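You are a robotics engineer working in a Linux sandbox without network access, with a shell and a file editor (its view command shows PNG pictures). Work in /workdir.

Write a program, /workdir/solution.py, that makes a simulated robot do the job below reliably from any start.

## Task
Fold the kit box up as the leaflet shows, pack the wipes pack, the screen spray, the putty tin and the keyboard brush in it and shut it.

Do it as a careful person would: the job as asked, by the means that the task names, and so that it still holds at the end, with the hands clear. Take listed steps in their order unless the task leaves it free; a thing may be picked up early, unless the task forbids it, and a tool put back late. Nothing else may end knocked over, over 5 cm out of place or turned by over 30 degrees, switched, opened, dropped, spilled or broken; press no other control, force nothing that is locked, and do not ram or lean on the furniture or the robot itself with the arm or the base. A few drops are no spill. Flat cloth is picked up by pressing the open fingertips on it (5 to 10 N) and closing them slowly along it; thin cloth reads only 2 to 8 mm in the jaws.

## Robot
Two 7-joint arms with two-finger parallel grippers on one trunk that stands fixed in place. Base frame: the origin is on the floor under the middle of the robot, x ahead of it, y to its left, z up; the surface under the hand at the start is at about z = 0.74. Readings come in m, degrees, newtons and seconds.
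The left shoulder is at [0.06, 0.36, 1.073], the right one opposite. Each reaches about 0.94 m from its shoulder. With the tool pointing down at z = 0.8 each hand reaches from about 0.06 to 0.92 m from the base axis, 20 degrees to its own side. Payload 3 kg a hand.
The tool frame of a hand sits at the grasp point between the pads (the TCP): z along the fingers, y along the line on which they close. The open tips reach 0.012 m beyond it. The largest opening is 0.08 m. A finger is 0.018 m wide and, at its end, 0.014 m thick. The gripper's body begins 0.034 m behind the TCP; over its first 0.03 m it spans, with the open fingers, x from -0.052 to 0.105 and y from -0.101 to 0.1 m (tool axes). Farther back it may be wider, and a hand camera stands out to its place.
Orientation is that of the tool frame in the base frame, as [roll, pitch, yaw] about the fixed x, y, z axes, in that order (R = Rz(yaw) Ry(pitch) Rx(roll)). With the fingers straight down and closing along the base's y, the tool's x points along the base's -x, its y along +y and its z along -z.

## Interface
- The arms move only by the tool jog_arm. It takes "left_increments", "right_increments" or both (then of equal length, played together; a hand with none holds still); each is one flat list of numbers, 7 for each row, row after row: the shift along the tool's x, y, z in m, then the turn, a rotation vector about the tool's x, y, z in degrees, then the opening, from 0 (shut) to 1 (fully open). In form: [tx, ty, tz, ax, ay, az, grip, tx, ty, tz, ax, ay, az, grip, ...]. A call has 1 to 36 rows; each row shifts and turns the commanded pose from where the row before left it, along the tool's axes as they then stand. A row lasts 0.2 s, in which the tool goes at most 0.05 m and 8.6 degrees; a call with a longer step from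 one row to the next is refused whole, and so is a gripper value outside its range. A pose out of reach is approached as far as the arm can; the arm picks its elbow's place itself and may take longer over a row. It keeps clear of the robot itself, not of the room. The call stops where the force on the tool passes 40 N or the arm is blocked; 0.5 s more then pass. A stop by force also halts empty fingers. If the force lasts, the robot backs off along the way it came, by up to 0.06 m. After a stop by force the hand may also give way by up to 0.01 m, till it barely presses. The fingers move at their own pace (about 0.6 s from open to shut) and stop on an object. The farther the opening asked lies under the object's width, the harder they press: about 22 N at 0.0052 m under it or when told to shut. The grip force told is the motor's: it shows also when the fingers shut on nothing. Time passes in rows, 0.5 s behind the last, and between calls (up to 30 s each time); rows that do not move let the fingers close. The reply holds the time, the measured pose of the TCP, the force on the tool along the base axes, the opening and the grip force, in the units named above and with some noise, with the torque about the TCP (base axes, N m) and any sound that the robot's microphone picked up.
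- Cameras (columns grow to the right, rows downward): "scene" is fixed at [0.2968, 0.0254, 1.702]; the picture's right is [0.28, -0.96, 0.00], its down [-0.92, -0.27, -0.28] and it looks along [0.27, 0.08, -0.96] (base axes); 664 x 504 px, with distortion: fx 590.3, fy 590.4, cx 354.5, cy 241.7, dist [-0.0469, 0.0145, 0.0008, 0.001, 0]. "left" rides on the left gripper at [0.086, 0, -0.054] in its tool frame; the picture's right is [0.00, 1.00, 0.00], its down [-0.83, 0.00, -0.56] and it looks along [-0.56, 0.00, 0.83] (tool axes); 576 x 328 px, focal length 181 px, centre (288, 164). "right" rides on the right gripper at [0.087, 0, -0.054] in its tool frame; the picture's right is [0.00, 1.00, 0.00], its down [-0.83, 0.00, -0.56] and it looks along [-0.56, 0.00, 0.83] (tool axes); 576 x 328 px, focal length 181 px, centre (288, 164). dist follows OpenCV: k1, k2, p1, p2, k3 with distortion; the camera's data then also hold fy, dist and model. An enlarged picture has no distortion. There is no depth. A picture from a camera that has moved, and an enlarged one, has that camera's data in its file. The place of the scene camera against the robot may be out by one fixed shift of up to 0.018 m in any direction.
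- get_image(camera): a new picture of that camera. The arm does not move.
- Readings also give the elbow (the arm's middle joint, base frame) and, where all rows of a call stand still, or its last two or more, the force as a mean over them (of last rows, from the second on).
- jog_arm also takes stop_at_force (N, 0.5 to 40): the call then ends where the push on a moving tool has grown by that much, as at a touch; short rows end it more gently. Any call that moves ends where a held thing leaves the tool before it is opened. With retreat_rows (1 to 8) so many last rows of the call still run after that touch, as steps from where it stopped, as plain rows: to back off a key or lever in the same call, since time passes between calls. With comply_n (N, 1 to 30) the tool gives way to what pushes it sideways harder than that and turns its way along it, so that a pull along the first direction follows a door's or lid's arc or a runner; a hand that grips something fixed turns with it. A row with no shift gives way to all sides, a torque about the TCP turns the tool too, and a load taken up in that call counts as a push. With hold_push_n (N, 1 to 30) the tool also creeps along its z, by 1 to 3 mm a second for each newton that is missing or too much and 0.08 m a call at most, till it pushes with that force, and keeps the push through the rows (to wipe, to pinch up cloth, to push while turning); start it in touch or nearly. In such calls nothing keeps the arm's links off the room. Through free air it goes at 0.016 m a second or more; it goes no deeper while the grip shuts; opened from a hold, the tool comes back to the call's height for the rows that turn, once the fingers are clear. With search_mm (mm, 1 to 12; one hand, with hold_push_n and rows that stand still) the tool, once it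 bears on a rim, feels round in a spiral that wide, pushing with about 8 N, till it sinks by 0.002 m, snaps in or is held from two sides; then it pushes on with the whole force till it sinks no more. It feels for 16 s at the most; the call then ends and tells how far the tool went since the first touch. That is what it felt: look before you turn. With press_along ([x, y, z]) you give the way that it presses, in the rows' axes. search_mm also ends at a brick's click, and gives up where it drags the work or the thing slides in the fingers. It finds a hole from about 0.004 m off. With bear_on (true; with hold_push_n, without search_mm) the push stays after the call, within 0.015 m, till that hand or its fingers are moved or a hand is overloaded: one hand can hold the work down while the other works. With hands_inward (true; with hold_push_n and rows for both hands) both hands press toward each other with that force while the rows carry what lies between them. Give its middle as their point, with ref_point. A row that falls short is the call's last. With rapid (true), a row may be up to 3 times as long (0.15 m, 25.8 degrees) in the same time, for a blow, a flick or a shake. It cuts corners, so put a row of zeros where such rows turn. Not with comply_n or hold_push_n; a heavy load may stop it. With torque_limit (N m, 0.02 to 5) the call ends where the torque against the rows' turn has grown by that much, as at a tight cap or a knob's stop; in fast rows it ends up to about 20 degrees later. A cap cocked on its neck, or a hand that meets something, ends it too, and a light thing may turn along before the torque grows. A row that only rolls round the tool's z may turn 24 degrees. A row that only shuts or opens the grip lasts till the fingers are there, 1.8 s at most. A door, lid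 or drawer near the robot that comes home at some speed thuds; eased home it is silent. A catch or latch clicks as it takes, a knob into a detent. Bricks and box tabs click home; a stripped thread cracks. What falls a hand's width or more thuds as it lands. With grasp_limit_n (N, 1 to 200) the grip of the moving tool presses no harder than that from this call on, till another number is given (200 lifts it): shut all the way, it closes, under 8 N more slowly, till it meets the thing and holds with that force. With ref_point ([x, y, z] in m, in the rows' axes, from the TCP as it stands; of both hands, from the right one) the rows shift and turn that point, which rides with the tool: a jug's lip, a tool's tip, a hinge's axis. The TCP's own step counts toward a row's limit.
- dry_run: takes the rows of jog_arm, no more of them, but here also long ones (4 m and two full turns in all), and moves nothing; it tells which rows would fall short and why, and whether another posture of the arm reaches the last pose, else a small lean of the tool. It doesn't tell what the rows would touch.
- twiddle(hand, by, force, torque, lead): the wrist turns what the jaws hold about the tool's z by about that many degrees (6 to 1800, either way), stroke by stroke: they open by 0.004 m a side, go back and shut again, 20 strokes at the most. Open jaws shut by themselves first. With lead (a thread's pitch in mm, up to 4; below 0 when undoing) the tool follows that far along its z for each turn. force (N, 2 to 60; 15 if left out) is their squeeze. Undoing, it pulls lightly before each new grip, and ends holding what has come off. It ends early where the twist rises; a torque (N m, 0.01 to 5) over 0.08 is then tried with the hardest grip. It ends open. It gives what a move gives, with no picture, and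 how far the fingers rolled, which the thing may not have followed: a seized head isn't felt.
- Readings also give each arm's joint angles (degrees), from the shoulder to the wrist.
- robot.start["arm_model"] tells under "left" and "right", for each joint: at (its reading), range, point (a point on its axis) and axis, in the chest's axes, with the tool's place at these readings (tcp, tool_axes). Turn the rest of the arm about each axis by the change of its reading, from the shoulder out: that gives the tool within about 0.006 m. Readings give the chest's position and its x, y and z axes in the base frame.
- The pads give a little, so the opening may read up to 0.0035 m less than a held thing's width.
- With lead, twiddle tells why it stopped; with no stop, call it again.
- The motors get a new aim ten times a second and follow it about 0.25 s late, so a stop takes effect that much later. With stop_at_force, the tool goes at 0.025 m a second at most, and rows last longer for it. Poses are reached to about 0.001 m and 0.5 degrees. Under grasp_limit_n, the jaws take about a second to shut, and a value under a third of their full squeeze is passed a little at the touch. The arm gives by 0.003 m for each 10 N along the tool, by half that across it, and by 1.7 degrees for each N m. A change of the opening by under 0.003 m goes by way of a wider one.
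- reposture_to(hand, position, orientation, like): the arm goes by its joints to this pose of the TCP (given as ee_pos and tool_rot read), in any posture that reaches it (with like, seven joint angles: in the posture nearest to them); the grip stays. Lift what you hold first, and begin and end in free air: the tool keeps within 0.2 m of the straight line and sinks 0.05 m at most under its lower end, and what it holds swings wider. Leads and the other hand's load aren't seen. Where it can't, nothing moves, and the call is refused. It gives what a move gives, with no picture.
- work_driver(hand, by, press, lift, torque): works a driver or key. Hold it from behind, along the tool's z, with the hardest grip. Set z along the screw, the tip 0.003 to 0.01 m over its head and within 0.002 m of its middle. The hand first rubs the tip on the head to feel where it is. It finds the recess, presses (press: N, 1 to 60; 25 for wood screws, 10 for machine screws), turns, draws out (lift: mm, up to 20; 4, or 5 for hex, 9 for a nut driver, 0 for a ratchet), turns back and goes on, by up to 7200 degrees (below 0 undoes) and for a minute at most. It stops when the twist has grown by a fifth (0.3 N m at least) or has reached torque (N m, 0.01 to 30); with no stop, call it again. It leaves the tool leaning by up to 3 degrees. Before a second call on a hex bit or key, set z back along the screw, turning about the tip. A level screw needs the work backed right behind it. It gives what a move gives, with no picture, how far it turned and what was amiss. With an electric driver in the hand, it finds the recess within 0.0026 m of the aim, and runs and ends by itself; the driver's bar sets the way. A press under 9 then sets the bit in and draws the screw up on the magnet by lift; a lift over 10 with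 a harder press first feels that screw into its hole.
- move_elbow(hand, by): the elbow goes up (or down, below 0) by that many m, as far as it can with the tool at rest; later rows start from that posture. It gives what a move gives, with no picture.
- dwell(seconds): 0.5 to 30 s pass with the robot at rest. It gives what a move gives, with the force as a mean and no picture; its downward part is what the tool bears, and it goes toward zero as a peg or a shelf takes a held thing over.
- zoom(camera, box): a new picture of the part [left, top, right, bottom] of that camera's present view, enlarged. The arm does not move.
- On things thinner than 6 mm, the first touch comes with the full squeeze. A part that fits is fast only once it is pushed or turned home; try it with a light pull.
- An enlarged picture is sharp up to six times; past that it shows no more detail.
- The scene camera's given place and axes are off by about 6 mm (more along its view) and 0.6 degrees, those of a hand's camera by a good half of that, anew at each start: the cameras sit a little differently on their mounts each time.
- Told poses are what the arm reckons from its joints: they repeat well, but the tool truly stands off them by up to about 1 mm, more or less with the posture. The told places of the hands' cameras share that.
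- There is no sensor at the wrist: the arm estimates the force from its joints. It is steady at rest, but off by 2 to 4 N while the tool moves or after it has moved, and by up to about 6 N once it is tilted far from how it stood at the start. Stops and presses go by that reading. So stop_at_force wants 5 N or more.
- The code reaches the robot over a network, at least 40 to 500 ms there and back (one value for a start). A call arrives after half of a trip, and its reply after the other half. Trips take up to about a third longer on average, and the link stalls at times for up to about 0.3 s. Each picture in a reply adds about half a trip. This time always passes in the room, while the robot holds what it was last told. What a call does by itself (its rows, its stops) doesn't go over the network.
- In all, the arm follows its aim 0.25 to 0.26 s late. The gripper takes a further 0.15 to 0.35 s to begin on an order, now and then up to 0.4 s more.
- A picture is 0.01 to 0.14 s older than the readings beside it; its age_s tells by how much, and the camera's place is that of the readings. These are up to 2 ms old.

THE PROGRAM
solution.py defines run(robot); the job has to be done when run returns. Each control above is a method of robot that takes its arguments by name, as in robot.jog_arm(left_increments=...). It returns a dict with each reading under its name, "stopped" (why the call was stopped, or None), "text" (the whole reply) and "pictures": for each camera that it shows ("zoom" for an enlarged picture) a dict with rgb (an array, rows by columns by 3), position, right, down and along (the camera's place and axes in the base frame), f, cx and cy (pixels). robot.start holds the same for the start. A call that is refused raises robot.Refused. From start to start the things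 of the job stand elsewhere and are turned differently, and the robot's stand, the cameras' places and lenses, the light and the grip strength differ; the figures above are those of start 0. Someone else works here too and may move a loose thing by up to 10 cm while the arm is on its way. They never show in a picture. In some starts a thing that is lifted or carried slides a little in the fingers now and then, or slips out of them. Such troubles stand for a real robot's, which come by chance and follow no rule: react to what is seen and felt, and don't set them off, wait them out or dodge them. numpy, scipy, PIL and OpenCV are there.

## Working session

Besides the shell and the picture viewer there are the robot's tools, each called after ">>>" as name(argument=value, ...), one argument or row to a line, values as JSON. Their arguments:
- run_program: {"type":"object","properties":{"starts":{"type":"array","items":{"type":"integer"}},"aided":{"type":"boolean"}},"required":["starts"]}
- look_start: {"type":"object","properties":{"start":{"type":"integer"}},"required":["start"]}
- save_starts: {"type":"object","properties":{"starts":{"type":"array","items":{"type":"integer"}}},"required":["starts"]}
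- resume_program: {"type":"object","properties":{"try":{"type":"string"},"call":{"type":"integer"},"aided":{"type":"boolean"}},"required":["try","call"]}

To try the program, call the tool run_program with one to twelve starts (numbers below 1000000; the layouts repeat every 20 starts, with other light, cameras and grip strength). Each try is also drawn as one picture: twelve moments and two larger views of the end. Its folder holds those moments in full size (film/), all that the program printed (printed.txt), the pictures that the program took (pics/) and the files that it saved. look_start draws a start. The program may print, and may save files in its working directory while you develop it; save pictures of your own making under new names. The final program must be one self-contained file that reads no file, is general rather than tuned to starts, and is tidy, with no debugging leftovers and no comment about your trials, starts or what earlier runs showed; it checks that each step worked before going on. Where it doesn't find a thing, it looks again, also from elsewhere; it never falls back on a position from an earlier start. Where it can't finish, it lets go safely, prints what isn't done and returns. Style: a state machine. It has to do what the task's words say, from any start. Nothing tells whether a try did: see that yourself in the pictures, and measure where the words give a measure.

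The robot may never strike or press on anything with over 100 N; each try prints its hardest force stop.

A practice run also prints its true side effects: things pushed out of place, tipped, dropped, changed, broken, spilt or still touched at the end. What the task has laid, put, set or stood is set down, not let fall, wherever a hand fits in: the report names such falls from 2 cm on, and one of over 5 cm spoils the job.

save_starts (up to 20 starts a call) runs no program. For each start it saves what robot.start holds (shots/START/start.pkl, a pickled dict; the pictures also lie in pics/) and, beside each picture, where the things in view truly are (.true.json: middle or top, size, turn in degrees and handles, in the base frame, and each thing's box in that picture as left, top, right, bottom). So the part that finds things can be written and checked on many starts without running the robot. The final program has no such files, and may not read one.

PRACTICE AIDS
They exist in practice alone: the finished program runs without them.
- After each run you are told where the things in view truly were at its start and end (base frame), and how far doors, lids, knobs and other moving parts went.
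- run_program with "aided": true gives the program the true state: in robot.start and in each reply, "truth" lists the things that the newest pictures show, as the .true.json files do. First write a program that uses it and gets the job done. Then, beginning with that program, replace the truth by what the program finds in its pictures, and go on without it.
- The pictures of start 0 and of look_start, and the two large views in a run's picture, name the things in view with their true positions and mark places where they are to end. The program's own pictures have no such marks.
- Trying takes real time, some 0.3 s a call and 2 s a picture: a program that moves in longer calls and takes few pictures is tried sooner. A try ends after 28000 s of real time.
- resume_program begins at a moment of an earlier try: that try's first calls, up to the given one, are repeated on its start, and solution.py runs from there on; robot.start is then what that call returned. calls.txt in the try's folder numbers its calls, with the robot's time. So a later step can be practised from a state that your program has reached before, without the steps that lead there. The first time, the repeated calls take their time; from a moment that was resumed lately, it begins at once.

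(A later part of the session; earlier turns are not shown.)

```bash
cd /workdir && ls && ls dev tmp runs && cat dev/lib0.py && cat dev/e18.py && cat runs/035_start11/printed.txt | head -60
```

```text
dev
pics
runs
shots
solution.py
start0
tmp
dev:
e1.py
e10.py
e11.py
e12.py
e13.py
e14.py
e15.py
e16.py
e17.py
e18.py
e2.py
e3.py
e4.py
e5.py
e6.py
e7.py
e8.py
e9.py
lib0.py

runs:
002_start1
003_start1
004_start1
005_start1
006_start1
007_start1
008_start1
009_start1
010_start1
011_start1
012_start1
013_start1
014_start1
015_start1
016_start1
017_start1
018_start1
019_start1
020_start1
021_start1
022_start1
023_start1
024_start1
025_start1
026_start1
027_start1
028_start1
029_start1
030_start1
031_start1
032_start1
033_start1
034_start1
035_start11

tmp:
a.png
b.png
ev.py
geo.py
ik.py
m0.png
m1.png
m2.png
m3.png
mont.py
rect.py
t1.py
t2.py
t3.py
top.py
import json, math
import numpy as np
from scipy.spatial.transform import Rotation as Rot
np.set_printoptions(precision=1, suppress=True, linewidth=200)
HANDS = ('left', 'right')

def unit(v):
    v = np.asarray(v, float); return v / np.linalg.norm(v)
def rot(axis, deg):
    return Rot.from_rotvec(unit(axis) * math.radians(deg)).as_matrix()
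def frame(z, x=None, y=None):
    z = unit(z)
    if x is not None:
        x = unit(np.asarray(x, float) - z * np.dot(x, z)); y = np.cross(z, x)
    else:
        y = unit(np.asarray(y, float) - z * np.dot(y, z)); x = np.cross(y, z)
    return np.column_stack([x, y, z])

class Bot:
    def __init__(s, robot):
        s.r = robot; s.last = robot.start; s.truth = {}
        s.take(robot.start)
        s.cmd = {h: s.pose(h) for h in HANDS}
        s.grip = {h: min(1.0, s.last[h + '_width'] / 0.08) for h in HANDS}
        for h in HANDS:
            if s.grip[h] < 0.06: s.grip[h] = 0.0
    def take(s, r):
        if 'left_ee_pos' in r: s.last = r
        s.now = {}
        for t in r.get('truth') or []:
            s.truth[t['name']] = t; s.now[t['name']] = t
        return r
    def pose(s, h):
        return np.array(s.last[h + '_ee_pos'], float), Rot.from_euler('xyz', s.last[h + '_tool_rot'], degrees=True).as_matrix()
    def force(s, h): return np.array(s.last[h + '_ft_force'])
    def sync(s, h): s.cmd[h] = s.pose(h)
    def go(s, left=None, right=None, step=0.04, turn=8.0, settle=0, **kw):
        """left/right: list of (p, R[, grip]) way points, played together."""
        way = {h: w for h, w in (('left', left), ('right', right)) if w is not None}
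        way = {h: ([w] if isinstance(w, tuple) else list(w)) for h, w in way.items()}
        n = max(len(w) for w in way.values())
        poses = {h: [] for h in way}
        cur = {h: (*s.cmd[h], s.grip[h]) for h in way}
        for i in range(n):
            nxt = {}; k = 1
            for h, w in way.items():
                t = w[min(i, len(w) - 1)]
                p = cur[h][0] if t[0] is None else np.asarray(t[0], float)
                R = cur[h][1] if t[1] is None else t[1]
                g = t[2] if len(t) > 2 else cur[h][2]
                rv = Rot.from_matrix(cur[h][1].T @ R).as_rotvec()
                nxt[h] = (p, R, g, rv)
                k = max(k, math.ceil(np.linalg.norm(p - cur[h][0]) / step - 1e-6), math.ceil(math.degrees(np.linalg.norm(rv)) / turn - 1e-6))
            for h in way:
                p, R, g, rv = nxt[h]
                for j in range(1, k + 1):
                    poses[h].append((cur[h][0] + (p - cur[h][0]) * j / k, cur[h][1] @ Rot.from_rotvec(rv * j / k).as_matrix(), g))
                cur[h] = (p, R, g)
        for h in way: poses[h] += [poses[h][-1]] * settle
        N = len(next(iter(poses.values())))
        for a in range(0, N, 36):
            args = {}
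            for h in way:
                p0, R0 = s.cmd[h]; rows = []
                for p, R, g in poses[h][a:a + 36]:
                    rows += [*(R0.T @ (p - p0)), *np.degrees(Rot.from_matrix(R0.T @ R).as_rotvec()), g]
                    p0, R0 = p, R
                args[h + '_increments'] = [float(v) for v in rows]
                s.cmd[h] = (p0, R0); s.grip[h] = g
            r = s.take(s.r.jog_arm(**args, **kw))
            extra = [l for l in r['text'].split('\n') if not l.startswith(('t:', 'left_', 'right_', 'chest', 'left joints', 'right joints'))]
            extra = [l[:160] for l in extra if 'changed by as much as was asked' not in l and not l.startswith('stops so far')]
            if extra: print('   !', extra)
            if 'out of reach' in r['text']:
                joints(s); s.log('SHORT'); raise SystemExit
            if r['stopped'] or 'hold_push_n' in kw or 'comply_n' in kw:
                for h in way: s.sync(h)
            if r['stopped']: break
        return r
    def zoom_at(s, P, half, cam='scene'):
        c = s.scene
        d = np.asarray(P) - c['position']; z = d @ c['along']
        u = c['cx'] + c['f'] * (d @ c['right']) / z; v = c['cy'] + c['f'] * (d @ c['down']) / z
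        w = half * c['f'] / z; hh = w * 504 / 664
        u = min(max(u, w), 664 - w); v = min(max(v, hh), 504 - hh)
        return s.take(s.r.zoom(camera=cam, box=[int(u - w), int(v - hh), int(u + w), int(v + hh)]))
    def box(s):
        t = s.truth['kit box']; c = np.array(t['centre'])
        yaw = t['yaw']
        for n in ('kit box lid', 'kit box back wall'):
            pass
        s.Rb = rot([0, 0, 1], yaw); s.ob = np.array([c[0], c[1], 0.74])
    def P(s, x, y, z): return s.ob + s.Rb @ np.array([x, y, z]) / 1000
    def B(s, p): return s.Rb.T @ (np.asarray(p) - s.ob) * 1000
    def F(s, z, x=None, y=None): return s.Rb @ frame(z, x, y)
    def log(s, tag=''):
        out = f"{tag} t={s.last['t']:.0f}"
        for h in HANDS:
            out += f" | {h[0].upper()} {s.B(s.pose(h)[0])} F{s.Rb.T @ s.force(h)} w{s.last[h + '_width'] * 1000:.0f}"
        short = lambda n: ''.join(w[0] for w in n.split()[2:]) if n not in ('kit box lid flap',) else 'flap'
        out += ' | ' + ' '.join(f"{short(n)}={t['now']:.0f}" for n, t in sorted(s.now.items()) if 'now' in t and abs(t['now']) > 0.4)
        if 'kit box' in s.now:
            t = s.now['kit box']; out += f" box{s.B(t['centre'])} yaw{t['yaw']:.0f} tilt{t['tilt']}"
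        print(out)
def cs(a): return math.cos(math.radians(a)), math.sin(math.radians(a))
DOWN = frame([0, 0, -1], x=[-1, 0, 0])
def Rx(a): return rot([1, 0, 0], a)
def Ry(a): return rot([0, 1, 0], a)
def Rz(a): return rot([0, 0, 1], a)
def at(b, pt, R, tp=(0, 0, 12), w=None):
    p = b.P(*(np.asarray(pt, float) - R @ np.asarray(tp, float)))
    return (p, b.Rb @ R) if w is None else (p, b.Rb @ R, w / 80)
def press(b, h, F, d=(0, 0, -1), n=4):
    """plain position push along d until the force has grown by F"""
    d = np.asarray(d, float); f0 = -b.force(h) @ d
    for i in range(n + 4):
        f = -b.force(h) @ d - f0
        if abs(f - F) < max(1.5, 0.12 * F): break
        s = min(0.006, (F - f) * 0.0003 + (0.002 if f < 2 else 0))
        b.go(**{h: (b.cmd[h][0] + d * s, None)}, step=0.002, settle=2)
    return f
def shift(b, h, v): return (b.cmd[h][0] + b.Rb @ np.asarray(v, float) / 1000, None)
def joints(b): print('   J', b.last['left_joint angles'], b.last['right_joint angles'])
def resumed(robot, start=1):
    import pickle
    b = Bot(robot); b.scene = pickle.load(open(f'/workdir/shots/{start}/start.pkl', 'rb'))['pictures']['scene']; b.box(); return b

TOE = (-8.6, 0, 12)
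def LEN(sg): return frame([0, 0, -1], x=[sg, 0, 0])
def TRV(sg): return frame([0, 0, -1], x=[0, sg, 0])

def toe(b, sg, x, y, z, lean=0, w=None): return at(b, (sg * x, y, z), Ry(sg * lean) @ LEN(-1), (sg * 8.6, 0, 12), w)
def over(b, h, R, sg, hx, L, y, th, pre):
    c, s = cs(th)
    if th <= 100:
        ex, ez = hx + L * c + 1.5 * s, 1.5 + L * s - 1.5 * c
        z = max(4, ez - 10); x = ex + (ez - z) * 0.325
    else:
        r = L - 8; x, z = hx + r * c + 1.5 * s, 1.5 + r * s - 1.5 * c
    return at(b, (sg * (x + 14.3 - pre), y, z), R, w=0)
def run(robot):
    b = Bot(robot); b.scene = robot.start['pictures']['scene']; b.box()
    b.zoom_at(b.P(0, 120, 0), 0.15)
    Y = 10; XP = 100
    b.go(left=[at(b, (-XP, 150, 120), LEN(-1), w=80), at(b, (-XP, 150, 5), LEN(-1))], right=[toe(b, 1, 134, Y, 120, 0, 40), toe(b, 1, 134, Y, 4)], settle=2)
    press(b, 'right', 4); z0 = b.B(b.pose('right')[0])[2] - 12 + 0.2
    b.go(right=toe(b, 1, 132, Y, z0), step=0.002, settle=1)
    press(b, 'left', 28); b.box(); b.log('pinned'); joints(b)
    def arc(a, pre=7): return toe(b, 1, -78.8 + (207 - pre) * cs(a)[0], Y, z0 + (207 - pre) * cs(a)[1], min(a, 30) / 3)
    b.go(right=[arc(0, 2), toe(b, 1, 128.2 - 5, Y, z0 - 1.5)], step=0.002, settle=1); b.log('a0')
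    b.go(right=[arc(3, 6), arc(6)], step=0.02, settle=1); b.log('a6')
    b.go(right=[arc(a) for a in (10, 15, 20)], step=0.02, settle=1); b.log('a20')
    if b.now['kit box']['tilt'] < 8: return
    b.go(right=[arc(a) for a in (25, 30, 35, 40, 45, 50, 56)], step=0.02, settle=1); b.log('a56')
    b.take(robot.dwell(seconds=2))
    b.go(right=[arc(a, 4) for a in (45, 35, 25)] + [arc(15, -10)], step=0.02, settle=1); b.log('a15')
    b.go(left=[shift(b, 'left', (0, 0, 9)), shift(b, 'left', (-2, 0, 30))], step=0.004, settle=1); b.log('off'); b.box()
    th = 25
    ex, ez = 157.6 + 49.5 * cs(th)[0], 49.5 * cs(th)[1]; L = math.hypot(ex, ez); a0 = math.degrees(math.atan2(ez, ex))
    b.go(left=[at(b, (-XP, 200, 80), LEN(-1)), at(b, (0, 220, 80), TRV(1)), at(b, (XP, 150, 60), LEN(1)), at(b, (XP, 150, 5), LEN(1))], right=[toe(b, 1, 120, -30, 80), toe(b, -1, 100, -30, 80), toe(b, -1, 140, Y, 50, w=40), toe(b, -1, 134, Y, 4)], settle=2)
    press(b, 'left', 28); b.box(); b.log('pinned'); joints(b)
    def arc2(a, pre=5): return toe(b, -1, -78.8 + (L - pre) * cs(a + a0)[0], Y, 8 - ez + (L - pre) * cs(a + a0)[1])
    b.go(right=arc2(0), step=0.002, settle=1); b.log('push')
    b.go(right=[arc2(a) for a in (3, 6, 10, 15, 20)], step=0.02, settle=1); b.log('a20')
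    b.go(right=[arc2(a, 8) for a in (25, 30, 35, 40, 45, 52)], step=0.02, settle=1); b.log('a52'); joints(b)
    b.take(robot.dwell(seconds=2))
    b.go(right=[arc2(a, 4) for a in (45, 35, 25)] + [arc2(15, -12)], step=0.02, settle=1); b.log('a15')
    b.go(left=[shift(b, 'left', (0, 0, 9)), shift(b, 'left', (2, 0, 30))], step=0.004, settle=1); b.log('off'); b.box()
    b.go(left=[at(b, (XP, 200, 80), LEN(1)), at(b, (0, 215, 80), TRV(1)), at(b, (0, 215, 5), TRV(1))], right=[at(b, (-150, 30, 90), LEN(-1), w=0), at(b, (-150, 70, 80), TRV(-1))], settle=2)
    press(b, 'left', 30); b.box(); b.log('held'); joints(b)
    for sg in (-1, 1):
        f = lambda th, pre: over(b, 'right', TRV(-1), sg, 78.8, 49.5, 68, th, pre)
        b.go(right=[at(b, (sg * 150, 68, 70), TRV(-1)), f(25, -6)], settle=1)
        b.go(right=[f(25, 0), f(35, 3), f(45, 5), f(60, 7), f(75, 7), f(90, 7)], step=0.006, settle=1); b.log('90')
        b.go(right=[f(110, 7), f(125, 6), f(135, 5)], step=0.006, settle=1); b.log('135')
        b.take(robot.dwell(seconds=2))
        b.go(right=[f(120, 2), f(100, 0), f(80, -3), f(70, -8), at(b, (sg * 125, 68, 70), TRV(-1))], step=0.012, settle=1); b.log('rel')
pinned t=13 | L [-99.6 150.2  15.3] F[-4.4  6.9 23.6] w80 | R [140.5  10.7  12.8] F[-0.   0.3 -0.7] w40 |  box[0. 0. 2.] yaw18 tilt0
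   J [25.7, 24.7, 9.6, 146.2, -23.3, 10.2, 75.3] [25.4, 55.5, 8.7, 82.4, -10.7, 42.7, 20.3]
a0 t=15 | L [-99.8 149.9  15.3] F[-4.8  6.1 25.4] w80 | R [135.3   8.5  13.7] F[ 8.5  0.4 -1.8] w39 |  box[-1.6 -1.6  2. ] yaw17 tilt0
a6 t=16 | L [-100.1  149.5   15.2] F[-5.3  4.5 25.6] w80 | R [133.3   7.1  35.4] F[10.  -1.8  0.4] w39 | llw=5 ls=5 rs=4 box[-2.8 -2.2  9. ] yaw17 tilt5
a20 t=18 | L [-100.3  149.3   15.3] F[-6.5  3.  26. ] w80 | R [121.9   7.9  82.5] F[ 8.4 -0.7 -0.6] w40 | bw=0 lbe=1 llw=15 ls=16 rs=12 box[-6.9 -2.  25. ] yaw17 tilt16
a56 t=21 | L [-100.1  149.1   15.1] F[-5.7  3.8 24. ] w80 | R [ 43.5  10.3 177.4] F[-1.3 -0.  -0.6] w40 | rs=-1 box[-2.8 -2.2  2. ] yaw17 tilt0
a15 t=26 | L [-100.1  149.    15.1] F[-5.8  3.7 23.7] w80 | R [140.3  10.6  68.3] F[-2.1 -1.8  0.2] w40 | rs=-1 box[-2.8 -2.2  2. ] yaw17 tilt0
off t=29 | L [-101.7  149.9   36. ] F[ 0.3 -0.6  0.2] w80 | R [140.7  10.4  68.3] F[-1.9 -0.   0.8] w40 | rs=-1 box[-1.6 -1.6  2. ] yaw17 tilt0
pinned t=40 | L [100.9 150.   15.2] F[-4.7  5.6 26.4] w80 | R [-143.2    9.5   16.5] F[-1.1  0.8 -0.2] w40 |  box[0. 0. 2.] yaw17 tilt0
   J [-12.1, 42.8, 32.1, 117.9, -43.9, 31.5, -111.2] [31.5, 24.9, 6.9, 144.7, -15.4, 10.8, 35.9]
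push t=43 | L [100.8 149.9  15.2] F[-3.8  5.7 26.9] w80 | R [-127.5    9.8   19.7] F[-2.   0.4  0. ] w40 |  box[0. 0. 2.] yaw17 tilt0
a20 t=45 | L [100.9 149.8  15.2] F[-3.7  5.9 27.1] w80 | R [-108.7    9.6   86.5] F[-1.5  1.1 -0.4] w40 |  box[0. 0. 2.] yaw17 tilt0
a52 t=47 | L [100.9 149.8  15.2] F[-3.5  5.4 26.9] w80 | R [-34.2   9.6 165.1] F[-1.1  0.6 -1.2] w40 |  box[0. 0. 2.] yaw17 tilt0
   J [-12.0, 42.8, 32.1, 117.9, -43.9, 31.5, -111.2] [22.7, 13.9, 14.1, 128.0, -5.2, 38.5, 23.4]
a15 t=53 | L [101.  149.8  15.2] F[-3.3  5.3 27. ] w80 | R [-131.6   10.    76. ] F[-1.   0.8  0.5] w40 |  box[0. 0. 2.] yaw17 tilt0
off t=55 | L [101.7 150.4  34. ] F[ 0.3  1.2 -0.8] w80 | R [-130.8    9.9   75.9] F[-0.2  0.7 -0.6] w40 |  box[0. 0. 2.] yaw17 tilt0
held t=63 | L [  0.7 216.4  15.1] F[-4.5  6.4 28.5] w80 | R [-150.1   70.7   92.6] F[-0.3  0.6 -0.6] w0 |  box[0. 0. 2.] yaw17 tilt0
   J [1.8, 27.1, 16.5, 142.3, -33.0, 13.6, -24.3] [16.9, 15.7, 29.0, 143.2, -18.9, 24.1, -44.7]
90 t=69 | L [  0.8 216.4  15.1] F[-4.2  5.8 28.4] w80 | R [-91.1  67.5  53.3] F[-1.3  0.4 -0.9] w0 |  box[0. 0. 2.] yaw17 tilt0
135 t=71 | L [  0.9 216.4  15.1] F[-4.5  5.9 28.6] w80 | R [-60.6  67.5  44.9] F[-1.5  1.1 -0.4] w0 |  box[0. 0. 2.] yaw17 tilt0
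rel t=77 | L [  0.9 216.3  15.1] F[-3.5  5.8 27.9] w80 | R [-126.1   67.4   82.5] F[-1.1  1.5 -1.3] w0 |  box[0. 0. 2.] yaw17 tilt0
90 t=83 | L [  1.1 216.2  15.1] F[-5.   5.4 27.7] w80 | R [90.5 67.5 54.1] F[ 1.4  0.7 -0.2] w0 |  box[0. 0. 2.] yaw17 tilt0
135 t=86 | L [  1.  216.1  15.1] F[-4.9  5.2 27.6] w80 | R [59.6 67.5 44.5] F[0.2 0.4 0.7] w0 |  box[0. 0. 2.] yaw17 tilt0
rel t=92 | L [  1.1 216.1  15.1] F[-4.7  5.  28.1] w80 | R [124.5  67.3  82.9] F[-0.   1.4 -0.9] w0 |  box[0. 0. 2.] yaw17 tilt0
```

View /workdir/start0/pics/000_scene.png

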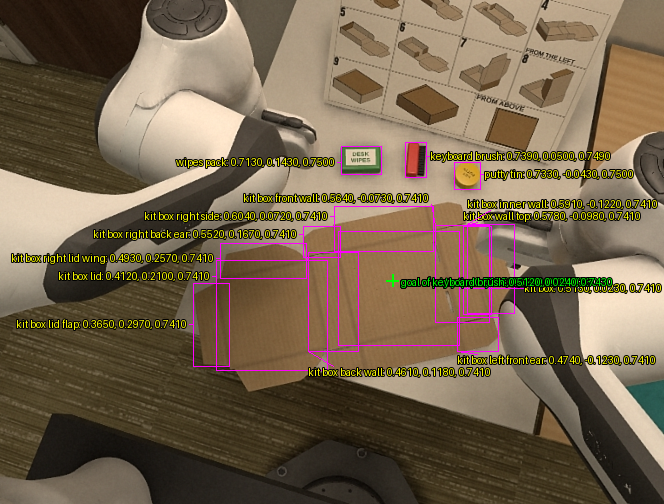

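```bash
cd /workdir && for f in e6 e9 e13 e14 e16; do echo "=== $f"; cat dev/$f.py; done; ls runs/031_start1 runs/031_start1/film; cat shots/0/pics/000_scene.true.json | head -c 5000
```

```text
=== e6
def run(robot):
    b = Bot(robot); b.scene = robot.start['pictures']['scene']; b.box()
    b.zoom_at(b.P(0, 0, 0), 0.14)
    Y = 15
    RH = Ry(20) @ DOWN
    b.go(left=[at(b, (-138, 60, 150), DOWN, (-8.6, 0, 12), 60), at(b, (-134, Y, 4), DOWN, (-8.6, 0, 12))],
         right=[at(b, (100, -20, 150), RH, (-8.6, 0, 12), 80), at(b, (103, Y, 6), RH, (-8.6, 0, 12))], settle=2)
    press(b, 'left', 4); z0 = b.B(b.pose('left')[0])[2] - 12 + 0.2
    b.go(left=at(b, (-132, Y, z0), DOWN, (-8.6, 0, 12)), step=0.002, settle=2)
    press(b, 'right', 18); b.box()
    pre = 7
    def arc(a): return at(b, (78.8 - (207 - pre) * cs(a)[0], Y, z0 + (207 - pre) * cs(a)[1]), Ry(-min(a,30) / 3) @ DOWN, (-8.6, 0, 12))
    b.go(left=arc(0), step=0.002, settle=2)
    b.go(left=[arc(a) for a in (3, 6, 10, 15, 20, 25, 30, 35, 40, 45, 50)], step=0.02, settle=1); b.log('a50')
    b.go(left=[arc(a) for a in (45, 40, 35, 30)], step=0.01, settle=1); b.log('a30')
    b.go(right=[shift(b, 'right', (0, 0, 10)), shift(b, 'right', (8, 0, 30)), shift(b, 'right', (20, 0, 60))], step=0.005, settle=1); b.log('off')
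    b.go(left=[at(b, (-150, Y, 60), DOWN, (-8.6, 0, 12))], step=0.01, settle=1); b.log('free')
    b.take(robot.dwell(seconds=10)); b.log('10s'); b.box()
    # near wall pinned by L, far edge lifted by R
    th = b.now['kit box right side']['now']
    ex, ez = 157.6 + 49.5 * cs(th)[0], 49.5 * cs(th)[1]; L = math.hypot(ex, ez); a0 = math.degrees(math.atan2(ez, ex))
    b.go(left=[at(b, (-98, Y, 30), DOWN, w=80), at(b, (-98, Y, 6), DOWN)], right=[at(b, (ex - 70, Y, 60), Ry(10) @ DOWN, (8.6, 0, 12), 60), at(b, (ex - 72, Y, 4), Ry(10) @ DOWN, (8.6, 0, 12))], settle=2)
    press(b, 'left', 18); b.log('down'); b.box()
    def arc2(a, pre=5):
        return at(b, (-78.8 + (L - pre) * cs(a + a0)[0], Y, 4 - ez + (L - pre) * cs(a + a0)[1]), Ry(10) @ DOWN, (8.6, 0, 12))
    b.go(right=arc2(0), step=0.002, settle=2); b.log('push')
    b.go(right=[arc2(a) for a in (3, 6, 10, 15, 20)], step=0.02, settle=1); b.log('a20')
    b.go(right=[arc2(a, 8) for a in (25, 30, 35, 40, 45)], step=0.02, settle=1); b.log('a45'); joints(b)
    b.take(robot.dwell(seconds=5)); b.log('5s')
    b.go(right=[arc2(a, 8) for a in (40, 35, 30, 25)], step=0.01, settle=1); b.log('a25')
    b.go(left=[shift(b, 'left', (0, 0, 10)), shift(b, 'left', (-8, 0, 30)), shift(b, 'left', (-20, 0, 60))], step=0.005, settle=1); b.log('off')
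    b.go(right=[at(b, (150, Y, 60), Ry(10) @ DOWN, (8.6, 0, 12))], step=0.01, settle=1); b.log('free')
=== e9
def run(robot):
    b = Bot(robot); b.box()
    Y = 0
    def toe(sg, x, z, beta=10): return at(b, (sg * x, Y, z), Ry(sg * beta) @ frame([0, 0, -1], x=[sg, 0, 0]), (-8.6, 0, 12), 70)
    def xz(th):
        c, s = cs(th)
        ex, ez = 78.8 + 49.5 * c + 1.5 * s, 1.5 + 49.5 * s - 1.5 * c
        if th <= 80:
            z = max(4.5, min(ez - 13, 32)); return ex - (ez - z) * math.tan(math.radians(10)), z
        return 78.8 + 1.5 / s + 30.5 * c / s, 32
    def way(sg, ths, pre): return [toe(sg, xz(t)[0] - pre, xz(t)[1], 10 + max(0, t - 90) / 4) for t in ths]
    def sq(ths, pre, **kw): b.go(left=way(-1, ths, pre), right=way(1, ths, pre), **kw)
    b.go(right=[at(b, (150, 0, 120), Rz(-90 * k) @ DOWN) for k in (0, -1, -2)], turn=20, rapid=True)
    b.go(left=[toe(-1, 140, 60), toe(-1, 132, 4.5)], right=[toe(1, 140, 60), toe(1, 132, 4.5)], settle=1)
    sq([20, 30, 40, 50, 60, 70, 80], 4, step=0.005); b.log('80')
    sq([95, 110], 3, step=0.005); b.log('110')
    sq([125], 3, step=0.005); b.log('125')
    sq([135], 2, step=0.005); b.log('135'); joints(b)
    b.take(robot.dwell(seconds=4))
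    sq([120, 100, 80, 55], -3, step=0.01, settle=1); b.log('rel')
    b.box()
    TR = Rx(15) @ Rz(90) @ DOWN
    b.go(left=[at(b, (-130, 30, 130), DOWN, w=80), at(b, (0, 100, 100), DOWN), at(b, (0, 100, 6), DOWN)], right=[at(b, (130, -50, 130), Rz(180) @ DOWN, w=0), at(b, (120, -170, 100), TR)], settle=1)
    press(b, 'left', 15); b.log('held'); b.box()
    for sg, name in ((1, 'right'), (-1, 'left')):
        ths = b.truth[f'kit box {name} side']['now']
        def ear(ph, extra=0, z=25):
            c, s = cs(ph); off = 17 * abs(c) + 8.6 * abs(s) + 1.5 + extra
            return at(b, (sg * (78.8 + 30 * cs(ths)[0] - 36 * s + off * c), -80.7 - 36 * c - off * s, z), TR)
        b.go(right=[ear(-10, 12, 90), ear(-10, 12)], settle=1)
        b.go(right=[ear(p) for p in (0, 20, 40, 60, 80)], step=0.015, settle=1); b.log('e80')
        b.go(right=[ear(p) for p in (100, 120, 140)], step=0.015, settle=1); b.log('e140'); joints(b)
        b.go(right=[ear(p) for p in (120, 100, 80, 60, 45)] + [ear(45, 10, 90)], step=0.02, settle=1); b.log('rel')
    robot.get_image(camera='right'); robot.get_image(camera='left')
=== e13
def run(robot):
    b = resumed(robot)
    b.zoom_at(b.P(0, -80, 20), 0.10); b.box()
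    TR = Rx(15) @ Rz(90) @ DOWN; XL = 42
    b.go(left=[at(b, (-130, 30, 130), DOWN, w=80), at(b, (XL, 100, 100), DOWN), at(b, (XL, 100, 6), DOWN)], right=[at(b, (130, -50, 130), Rz(180) @ DOWN, w=0), at(b, (120, -170, 100), TR)], settle=1)
    press(b, 'left', 20); b.box()
    for sg, name in ((1, 'right'), (-1, 'left')):
        def ear(ph, extra=0, z=25):
            c, s = cs(ph); off = 17 * abs(c) + 8.6 * abs(s) + 1.5 + extra
            return at(b, (sg * (78.8 + 30 * cs(77)[0] - 36 * s + off * c), -80.7 - 36 * c - off * s, z), TR)
        b.go(right=[ear(-10, 12, 90), ear(-10, 12)], settle=0)
        b.go(right=[ear(p) for p in (0, 20, 40, 60, 80, 100, 115)], step=0.015, settle=1); b.log('e115')
        b.go(right=[ear(p) for p in (100, 80, 60, 40)] + [ear(35, 10, 90)], step=0.02); b.log('rel')
    T0 = Rz(90) @ DOWN; TOE = (-8.6, 0, 12)
    def toe(y, z, beta=0): return at(b, (0, y, z), Rx(beta) @ T0, TOE, 0)
    b.go(right=[toe(-195, 100), toe(-193, 4)], settle=2)
    press(b, 'right', 4); z0 = b.B(b.pose('right')[0])[2] - 12 + 0.2
    b.go(right=toe(-191, z0), step=0.002, settle=2)
    def arc(a, r=102 - 6): return toe(-84 - r * cs(a)[0], z0 + r * cs(a)[1], min(a, 30) / 3)
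    b.go(right=arc(0), step=0.002, settle=1)
    b.go(right=[arc(a) for a in (4, 8, 14, 20, 30, 40, 50)], step=0.012, settle=1); b.log('a50')
    b.go(right=[arc(a) for a in (40, 30, 25)] + [arc(22, 112)], step=0.012, settle=1); b.log('rel')
    W = 30; XR = -40
    def B(y, z, w=W): return at(b, (XR, y, z), DOWN, (0, w / 2 + 14.3, 12), w)
    def chain(a, T, d):
        return np.array([-84 - 49.2 * cs(a)[0] - d * cs(T)[0] - 1.5 * cs(T)[1], 1.5 + 49.2 * cs(a)[1] + d * cs(T)[1] - 1.5 * cs(T)[0]])
    def face(a, T, beta=-18, drop=14):
        e = chain(a, T, 55) + drop * np.array([cs(beta)[1], -cs(beta)[0]])
        return B(e[0] + 2.5, e[1])
    b.go(right=[B(-205, 45), B(-198, 18)], settle=1)
    b.go(right=[face(*p) for p in ((14, 21), (20, 35), (24, 50), (26, 65), (26, 80), (26, 95), (26, 108))], step=0.01, settle=1); b.log('T108')
    def on(a, T): e = chain(a, T, 41); return B(e[0] + 2 * cs(T)[1], e[1] + 1.5 * cs(T)[0])
    b.go(right=[on(45, 118), on(60, 130), on(72, 146), on(80, 162)], step=0.01, settle=1); b.log('80,162')
    b.go(right=[on(86, 172), on(92, 180)], step=0.005, settle=1); b.log('92,180')
    def straddle(yA, z, w): return at(b, (XR, yA + w / 2, z), DOWN, w=w)
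    b.go(right=[straddle(-87, 46, 30)], step=0.003, settle=1); b.log('z46')
    b.go(right=[straddle(-83, 38, 30)], step=0.003, settle=1); b.log('z38')
    b.go(right=[straddle(-83, 25, 28), straddle(-83, 14, 24)], step=0.005, settle=1); b.log('z14')
    b.go(right=[straddle(-84, 14, w) for w in (18, 12)] + [(None, None, 0)], step=0.005, settle=3); b.log('shut')
    b.go(right=[(None, None, 0.3)], settle=3); b.log('opened'); b.go(right=shift(b, 'right', (0, 0, 100)), settle=1); b.log('off')
    robot.get_image(camera='right')
=== e14
def run(robot):
    b = resumed(robot)
    def st(yA, z, w, R=DOWN): return at(b, (-40, yA + w / 2, z), R, w=w)
    b.go(right=[st(-87, 6, 29), st(-87, 11, 29)], step=0.003, settle=2); b.log('up')
    b.go(right=[st(-86, 11, 22), st(-86, 11, 20)[:2] + (0,)], step=0.003, settle=3); b.log('shut'); print(b.last['right_grasp_force'])
    b.take(robot.dwell(seconds=6)); b.log('6s')
    for i in range(3):
        w = b.last['right_width'] * 1000
        b.go(right=[(None, None, (w + 3.5) / 80)] * 2 + [(None, None, 0)], settle=2); b.log('again')
    robot.get_image(camera='left')
    b.take(robot.zoom(camera='left', box=[208, 150, 368, 241]))
=== e16

def run(robot):
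    b = resumed(robot)
    b.zoom_at(b.P(0, -60, 20), 0.1); b.box()
    T0 = Rz(90) @ DOWN
    b.go(right=[at(b, (0, -81, 100), DOWN, w=0), at(b, (0, -81, 56), DOWN)], settle=1); b.log('above')
    for F in (8, 8, 8):
        press(b, 'right', F); b.log('pressed')
    print(b.last['text'])
    b.go(right=shift(b, 'right', (0, 0, 40)), settle=1); b.log('off')
    b.go(right=[at(b, (0, -200, 150), DOWN)], left=[at(b, (0, 60, 150), Rz(90) @ DOWN), at(b, (0, 0, 60), Rz(90) @ DOWN)], settle=1)
    robot.get_image(camera='left')
    b.take(robot.zoom(camera='left', box=[168, 0, 408, 137]))
runs/031_start1:
calls.txt
film
film.png
pics
printed.txt
solution.py

runs/031_start1/film:
00_186s.png
01_186s.png
02_203s.png
03_203s.png
04_203s.png
05_203s.png
06_215s.png
07_215s.png
08_215s.png
09_215s.png
10_223s.png
11_223s.png
{"time_s": 0.0, "things": [{"name": "kit box", "centre": [0.513, 0.023, 0.741], "size": [0.158, 0.168, 0.003], "yaw": 28.0, "tilt": 0, "foot_top_z": [0.74, 0.743], "box": [338, 231, 459, 345]}, {"name": "wipes pack", "centre": [0.713, 0.143, 0.75], "size": [0.07, 0.046, 0.02], "yaw": -73.0, "tilt": 0, "foot_top_z": [0.74, 0.76], "box": [341, 146, 381, 174]}, {"name": "kit box inside", "top": [0.512, 0.024, 0.743], "size": [0.131, 0.131], "yaw": 28.0}, {"name": "screen spray", "centre": [0.709, 0.276, 0.75], "size": [0.03, 0.083, 0.02], "yaw": -50.0, "tilt": 0, "foot_top_z": [0.74, 0.76]}, {"name": "putty tin", "centre": [0.733, -0.043, 0.75], "size": [0.044, 0.044, 0.021], "yaw": 69.0, "tilt": 0, "foot_top_z": [0.74, 0.761], "box": [454, 162, 480, 189]}, {"name": "keyboard brush", "centre": [0.739, 0.05, 0.749], "size": [0.06, 0.032, 0.018], "yaw": -169.0, "tilt": 0, "foot_top_z": [0.74, 0.758], "box": [405, 142, 426, 177]}, {"name": "kit box right lid wing",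 "centre": [0.493, 0.257, 0.741], "handles": [[0.5, 0.273, 0.741]], "moves": "turns", "axis": [0.48, -0.88, 0.0], "pivot": [0.477, 0.245, 0.741], "now": 0.0, "shut_open": [90.0, 0.0], "box": [220, 243, 306, 278]}, {"name": "kit box right back ear", "centre": [0.552, 0.167, 0.741], "handles": [[0.539, 0.184, 0.741]], "moves": "turns", "axis": [0.88, 0.48, 0.0], "pivot": [0.566, 0.143, 0.741], "now": 0.0, "shut_open": [90.0, 0.0], "box": [303, 226, 340, 257]}, {"name": "kit box lid", "centre": [0.412, 0.21, 0.741], "moves": "turns", "axis": [0.88, 0.48, 0.0], "pivot": [0.45, 0.14, 0.741], "now": -0.0, "shut_open": [90.0, 0.0], "box": [216, 260, 327, 370]}, {"name": "kit box left front ear", "centre": [0.474, -0.123, 0.741], "handles": [[0.493, -0.139, 0.741]], "moves": "turns", "axis": [-0.88, -0.48, 0.0], "pivot": [0.459, -0.098, 0.741], "now": -0.0, "shut_open": [90.0, 0.0], "box": [457, 317, 498, 351]}, {"name": "kit box back wall", "centre": [0.461, 0.118, 0.741], "moves": "turns", "axis": [0.88, 0.48, 0.0], "pivot": [0.473, 0.097, 0.741], "now": -0.0, "shut_open": [90.0, 0.0], "box": [308, 252, 358, 351]}, {"name": "kit box wall top", "centre": [0.578, -0.098, 0.741], "moves": "turns", "axis": [-0.88, -0.48, 0.0], "pivot": [0.576, -0.094, 0.741], "now": -0.0, "shut_open": [90.0, 0.0], "box": [463, 226, 491, 314]}, {"name": "kit box inner wall", "centre": [0.591, -0.122, 0.741], "handles": [[0.598, -0.136, 0.741]], "moves": "turns", "axis": [-0.88, -0.48, 0.0], "pivot": [0.579, -0.1, 0.741], "now": 0.0, "shut_open": [90.0, 0.0], "box": [467, 224, 514, 313]}, {"name": "kit box front wall", "centre": [0.564, -0.073, 0.741], "moves": "turns", "axis": [-0.88, -0.48, 0.0], "pivot": [0.553, -0.051, 0.741], "now": -0.0, "shut_open": [90.0, 0.0], "box": [435, 225, 489, 322]},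 {"name": "kit box right side", "centre": [0.604, 0.072, 0.741], "moves": "turns", "axis": [0.48, -0.88, 0.0], "pivot": [0.582, 0.06, 0.741], "now": -0.0, "shut_open": [90.0, 0.0], "box": [334, 206, 433, 251]}, {"name": "kit box lid flap", "centre": [0.365, 0.297, 0.741], "handles": [[0.359, 0.308, 0.741]], "moves": "turns", "axis": [0.88, 0.48, 0.0], "pivot": [0.374, 0.279, 0.741], "now": 0.0, "shut_open": [90.0, 0.0], "box": [193, 283, 229, 366]}]}
```

```bash
cd /workdir && ls runs/002_start1/pics runs/031_start1/pics; cat runs/031_start1/printed.txt | tail -20; cat tmp/mont.py; cat tmp/top.py
```

```text
runs/002_start1/pics:
000_left.json
000_left.png
000_right.json
000_right.png
000_scene.json
000_scene.png
001_zoom.json
001_zoom.png
002_zoom.json
002_zoom.png
003_zoom.json
003_zoom.png
004_zoom.json
004_zoom.png
005_zoom.json
005_zoom.png
007_zoom.json
007_zoom.png
008_zoom.json
008_zoom.png
010_zoom.json
010_zoom.png
011_scene.json
011_scene.png

runs/031_start1/pics:
117_zoom.json
117_zoom.png
126_left.json
126_left.png
127_zoom.json
127_zoom.png
left_mean force: [-0.37, -0.46, 0.57]
left_wrist_torque: [0.0, -0.01, -0.06]
left_width: 0.08
left_grasp_force: 0.0
left_joint angles: [-5.3, -17.8, 7.2, 157.5, 3.3, 40.1, -7.0]
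left_elbow: [0.0429, 0.3479, 1.399]
right_ee_pos: [0.5524, -0.0432, 0.8041]
right_tool_rot: [179.7, 0.0, 174.0]
right_ft_force: [-5.8, -3.5, 22.2]
right_mean force: [-6.0, -3.54, 22.26]
right_wrist_torque: [-0.16, 0.12, 0.13]
right_width: 0.0
right_grasp_force: 16.3
right_joint angles: [35.7, 31.0, -2.8, 118.9, 3.4, 30.0, 36.2]
right_elbow: [0.252, -0.2269, 1.301]
right joints allow a turn about the tool's z of: [120.0, -280.0]
chest position: [-0.0005, -0.0001, 1.073]
chest axes: [[1.0, 0.0, 0.0005], [0.0, 1.0, 0.0], [-0.0005, 0.0, 1.0]]
stops so far: 1, the hardest at 47 N
off t=218 | L [-150.7  300.4  211.9] F[-0.  -0.5  0.2] w80 | R [  0.6 -81.3  92.9] F[ 0.   0.7 -0.1] w0 | fw=89 iw=94 lfe=90 ls=89 rbe=-1 rfe=90 rs=89 wt=86 box[0. 0. 1.] yaw-6 tilt0
import sys
from PIL import Image, ImageDraw
def mont(files, out, cols=3, scale=1.0):
    ims=[Image.open(f).convert('RGB') for f in files]
    w=int(max(i.width for i in ims)*scale); h=int(max(i.height for i in ims)*scale)
    rows=(len(ims)+cols-1)//cols
    W=Image.new('RGB',(cols*(w+2),rows*(h+2)))
    for k,(im,f) in enumerate(zip(ims,files)):
        im=im.resize((int(im.width*scale),int(im.height*scale)),Image.LANCZOS)
        ImageDraw.Draw(im).text((3,3),f.split('/')[-1][:-4],fill=(0,255,255))
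        W.paste(im,((k%cols)*(w+2),(k//cols)*(h+2)))
    W.save(out)
if __name__=='__main__':
    mont(sys.argv[4:], sys.argv[1], int(sys.argv[2]), float(sys.argv[3]))
import pickle, json, numpy as np, cv2, glob
tiles = []
for s in range(20):
    st = pickle.load(open(f'shots/{s}/start.pkl', 'rb')); c = st['pictures']['scene']
    ys, xs = np.meshgrid(np.arange(0.6, -0.5, -0.0035), np.arange(1.0, 0.15, -0.0035))
    P = np.stack([xs, ys, np.full_like(xs, 0.74)], -1) - c['position']
    d = P @ c['along']; a = P @ c['right'] / d; b = P @ c['down'] / d
    k = c.get('dist', [0] * 5); r2 = a * a + b * b; f = 1 + k[0] * r2 + k[1] * r2 * r2
    o = cv2.remap(np.ascontiguousarray(c['rgb'][..., ::-1]), (c['cx'] + c['f'] * a * f).astype('f4'), (c['cy'] + c['f'] * b * f).astype('f4'), cv2.INTER_LINEAR)
    for x in (0.3, 0.5, 0.7): 
        for y in (-0.2, 0, 0.2, 0.4): cv2.circle(o, (int((0.6 - y) / 0.0035), int((1 - x) / 0.0035)), 2 if y else 3, (255, 255, 0), -1)
    cv2.putText(o, str(s), (4, 18), 0, 0.6, (0, 255, 255), 2); tiles.append(o)
cv2.imwrite('tmp/a.png', np.vstack([np.hstack(tiles[i:i + 5]) for i in range(0, 20, 5)]))
```

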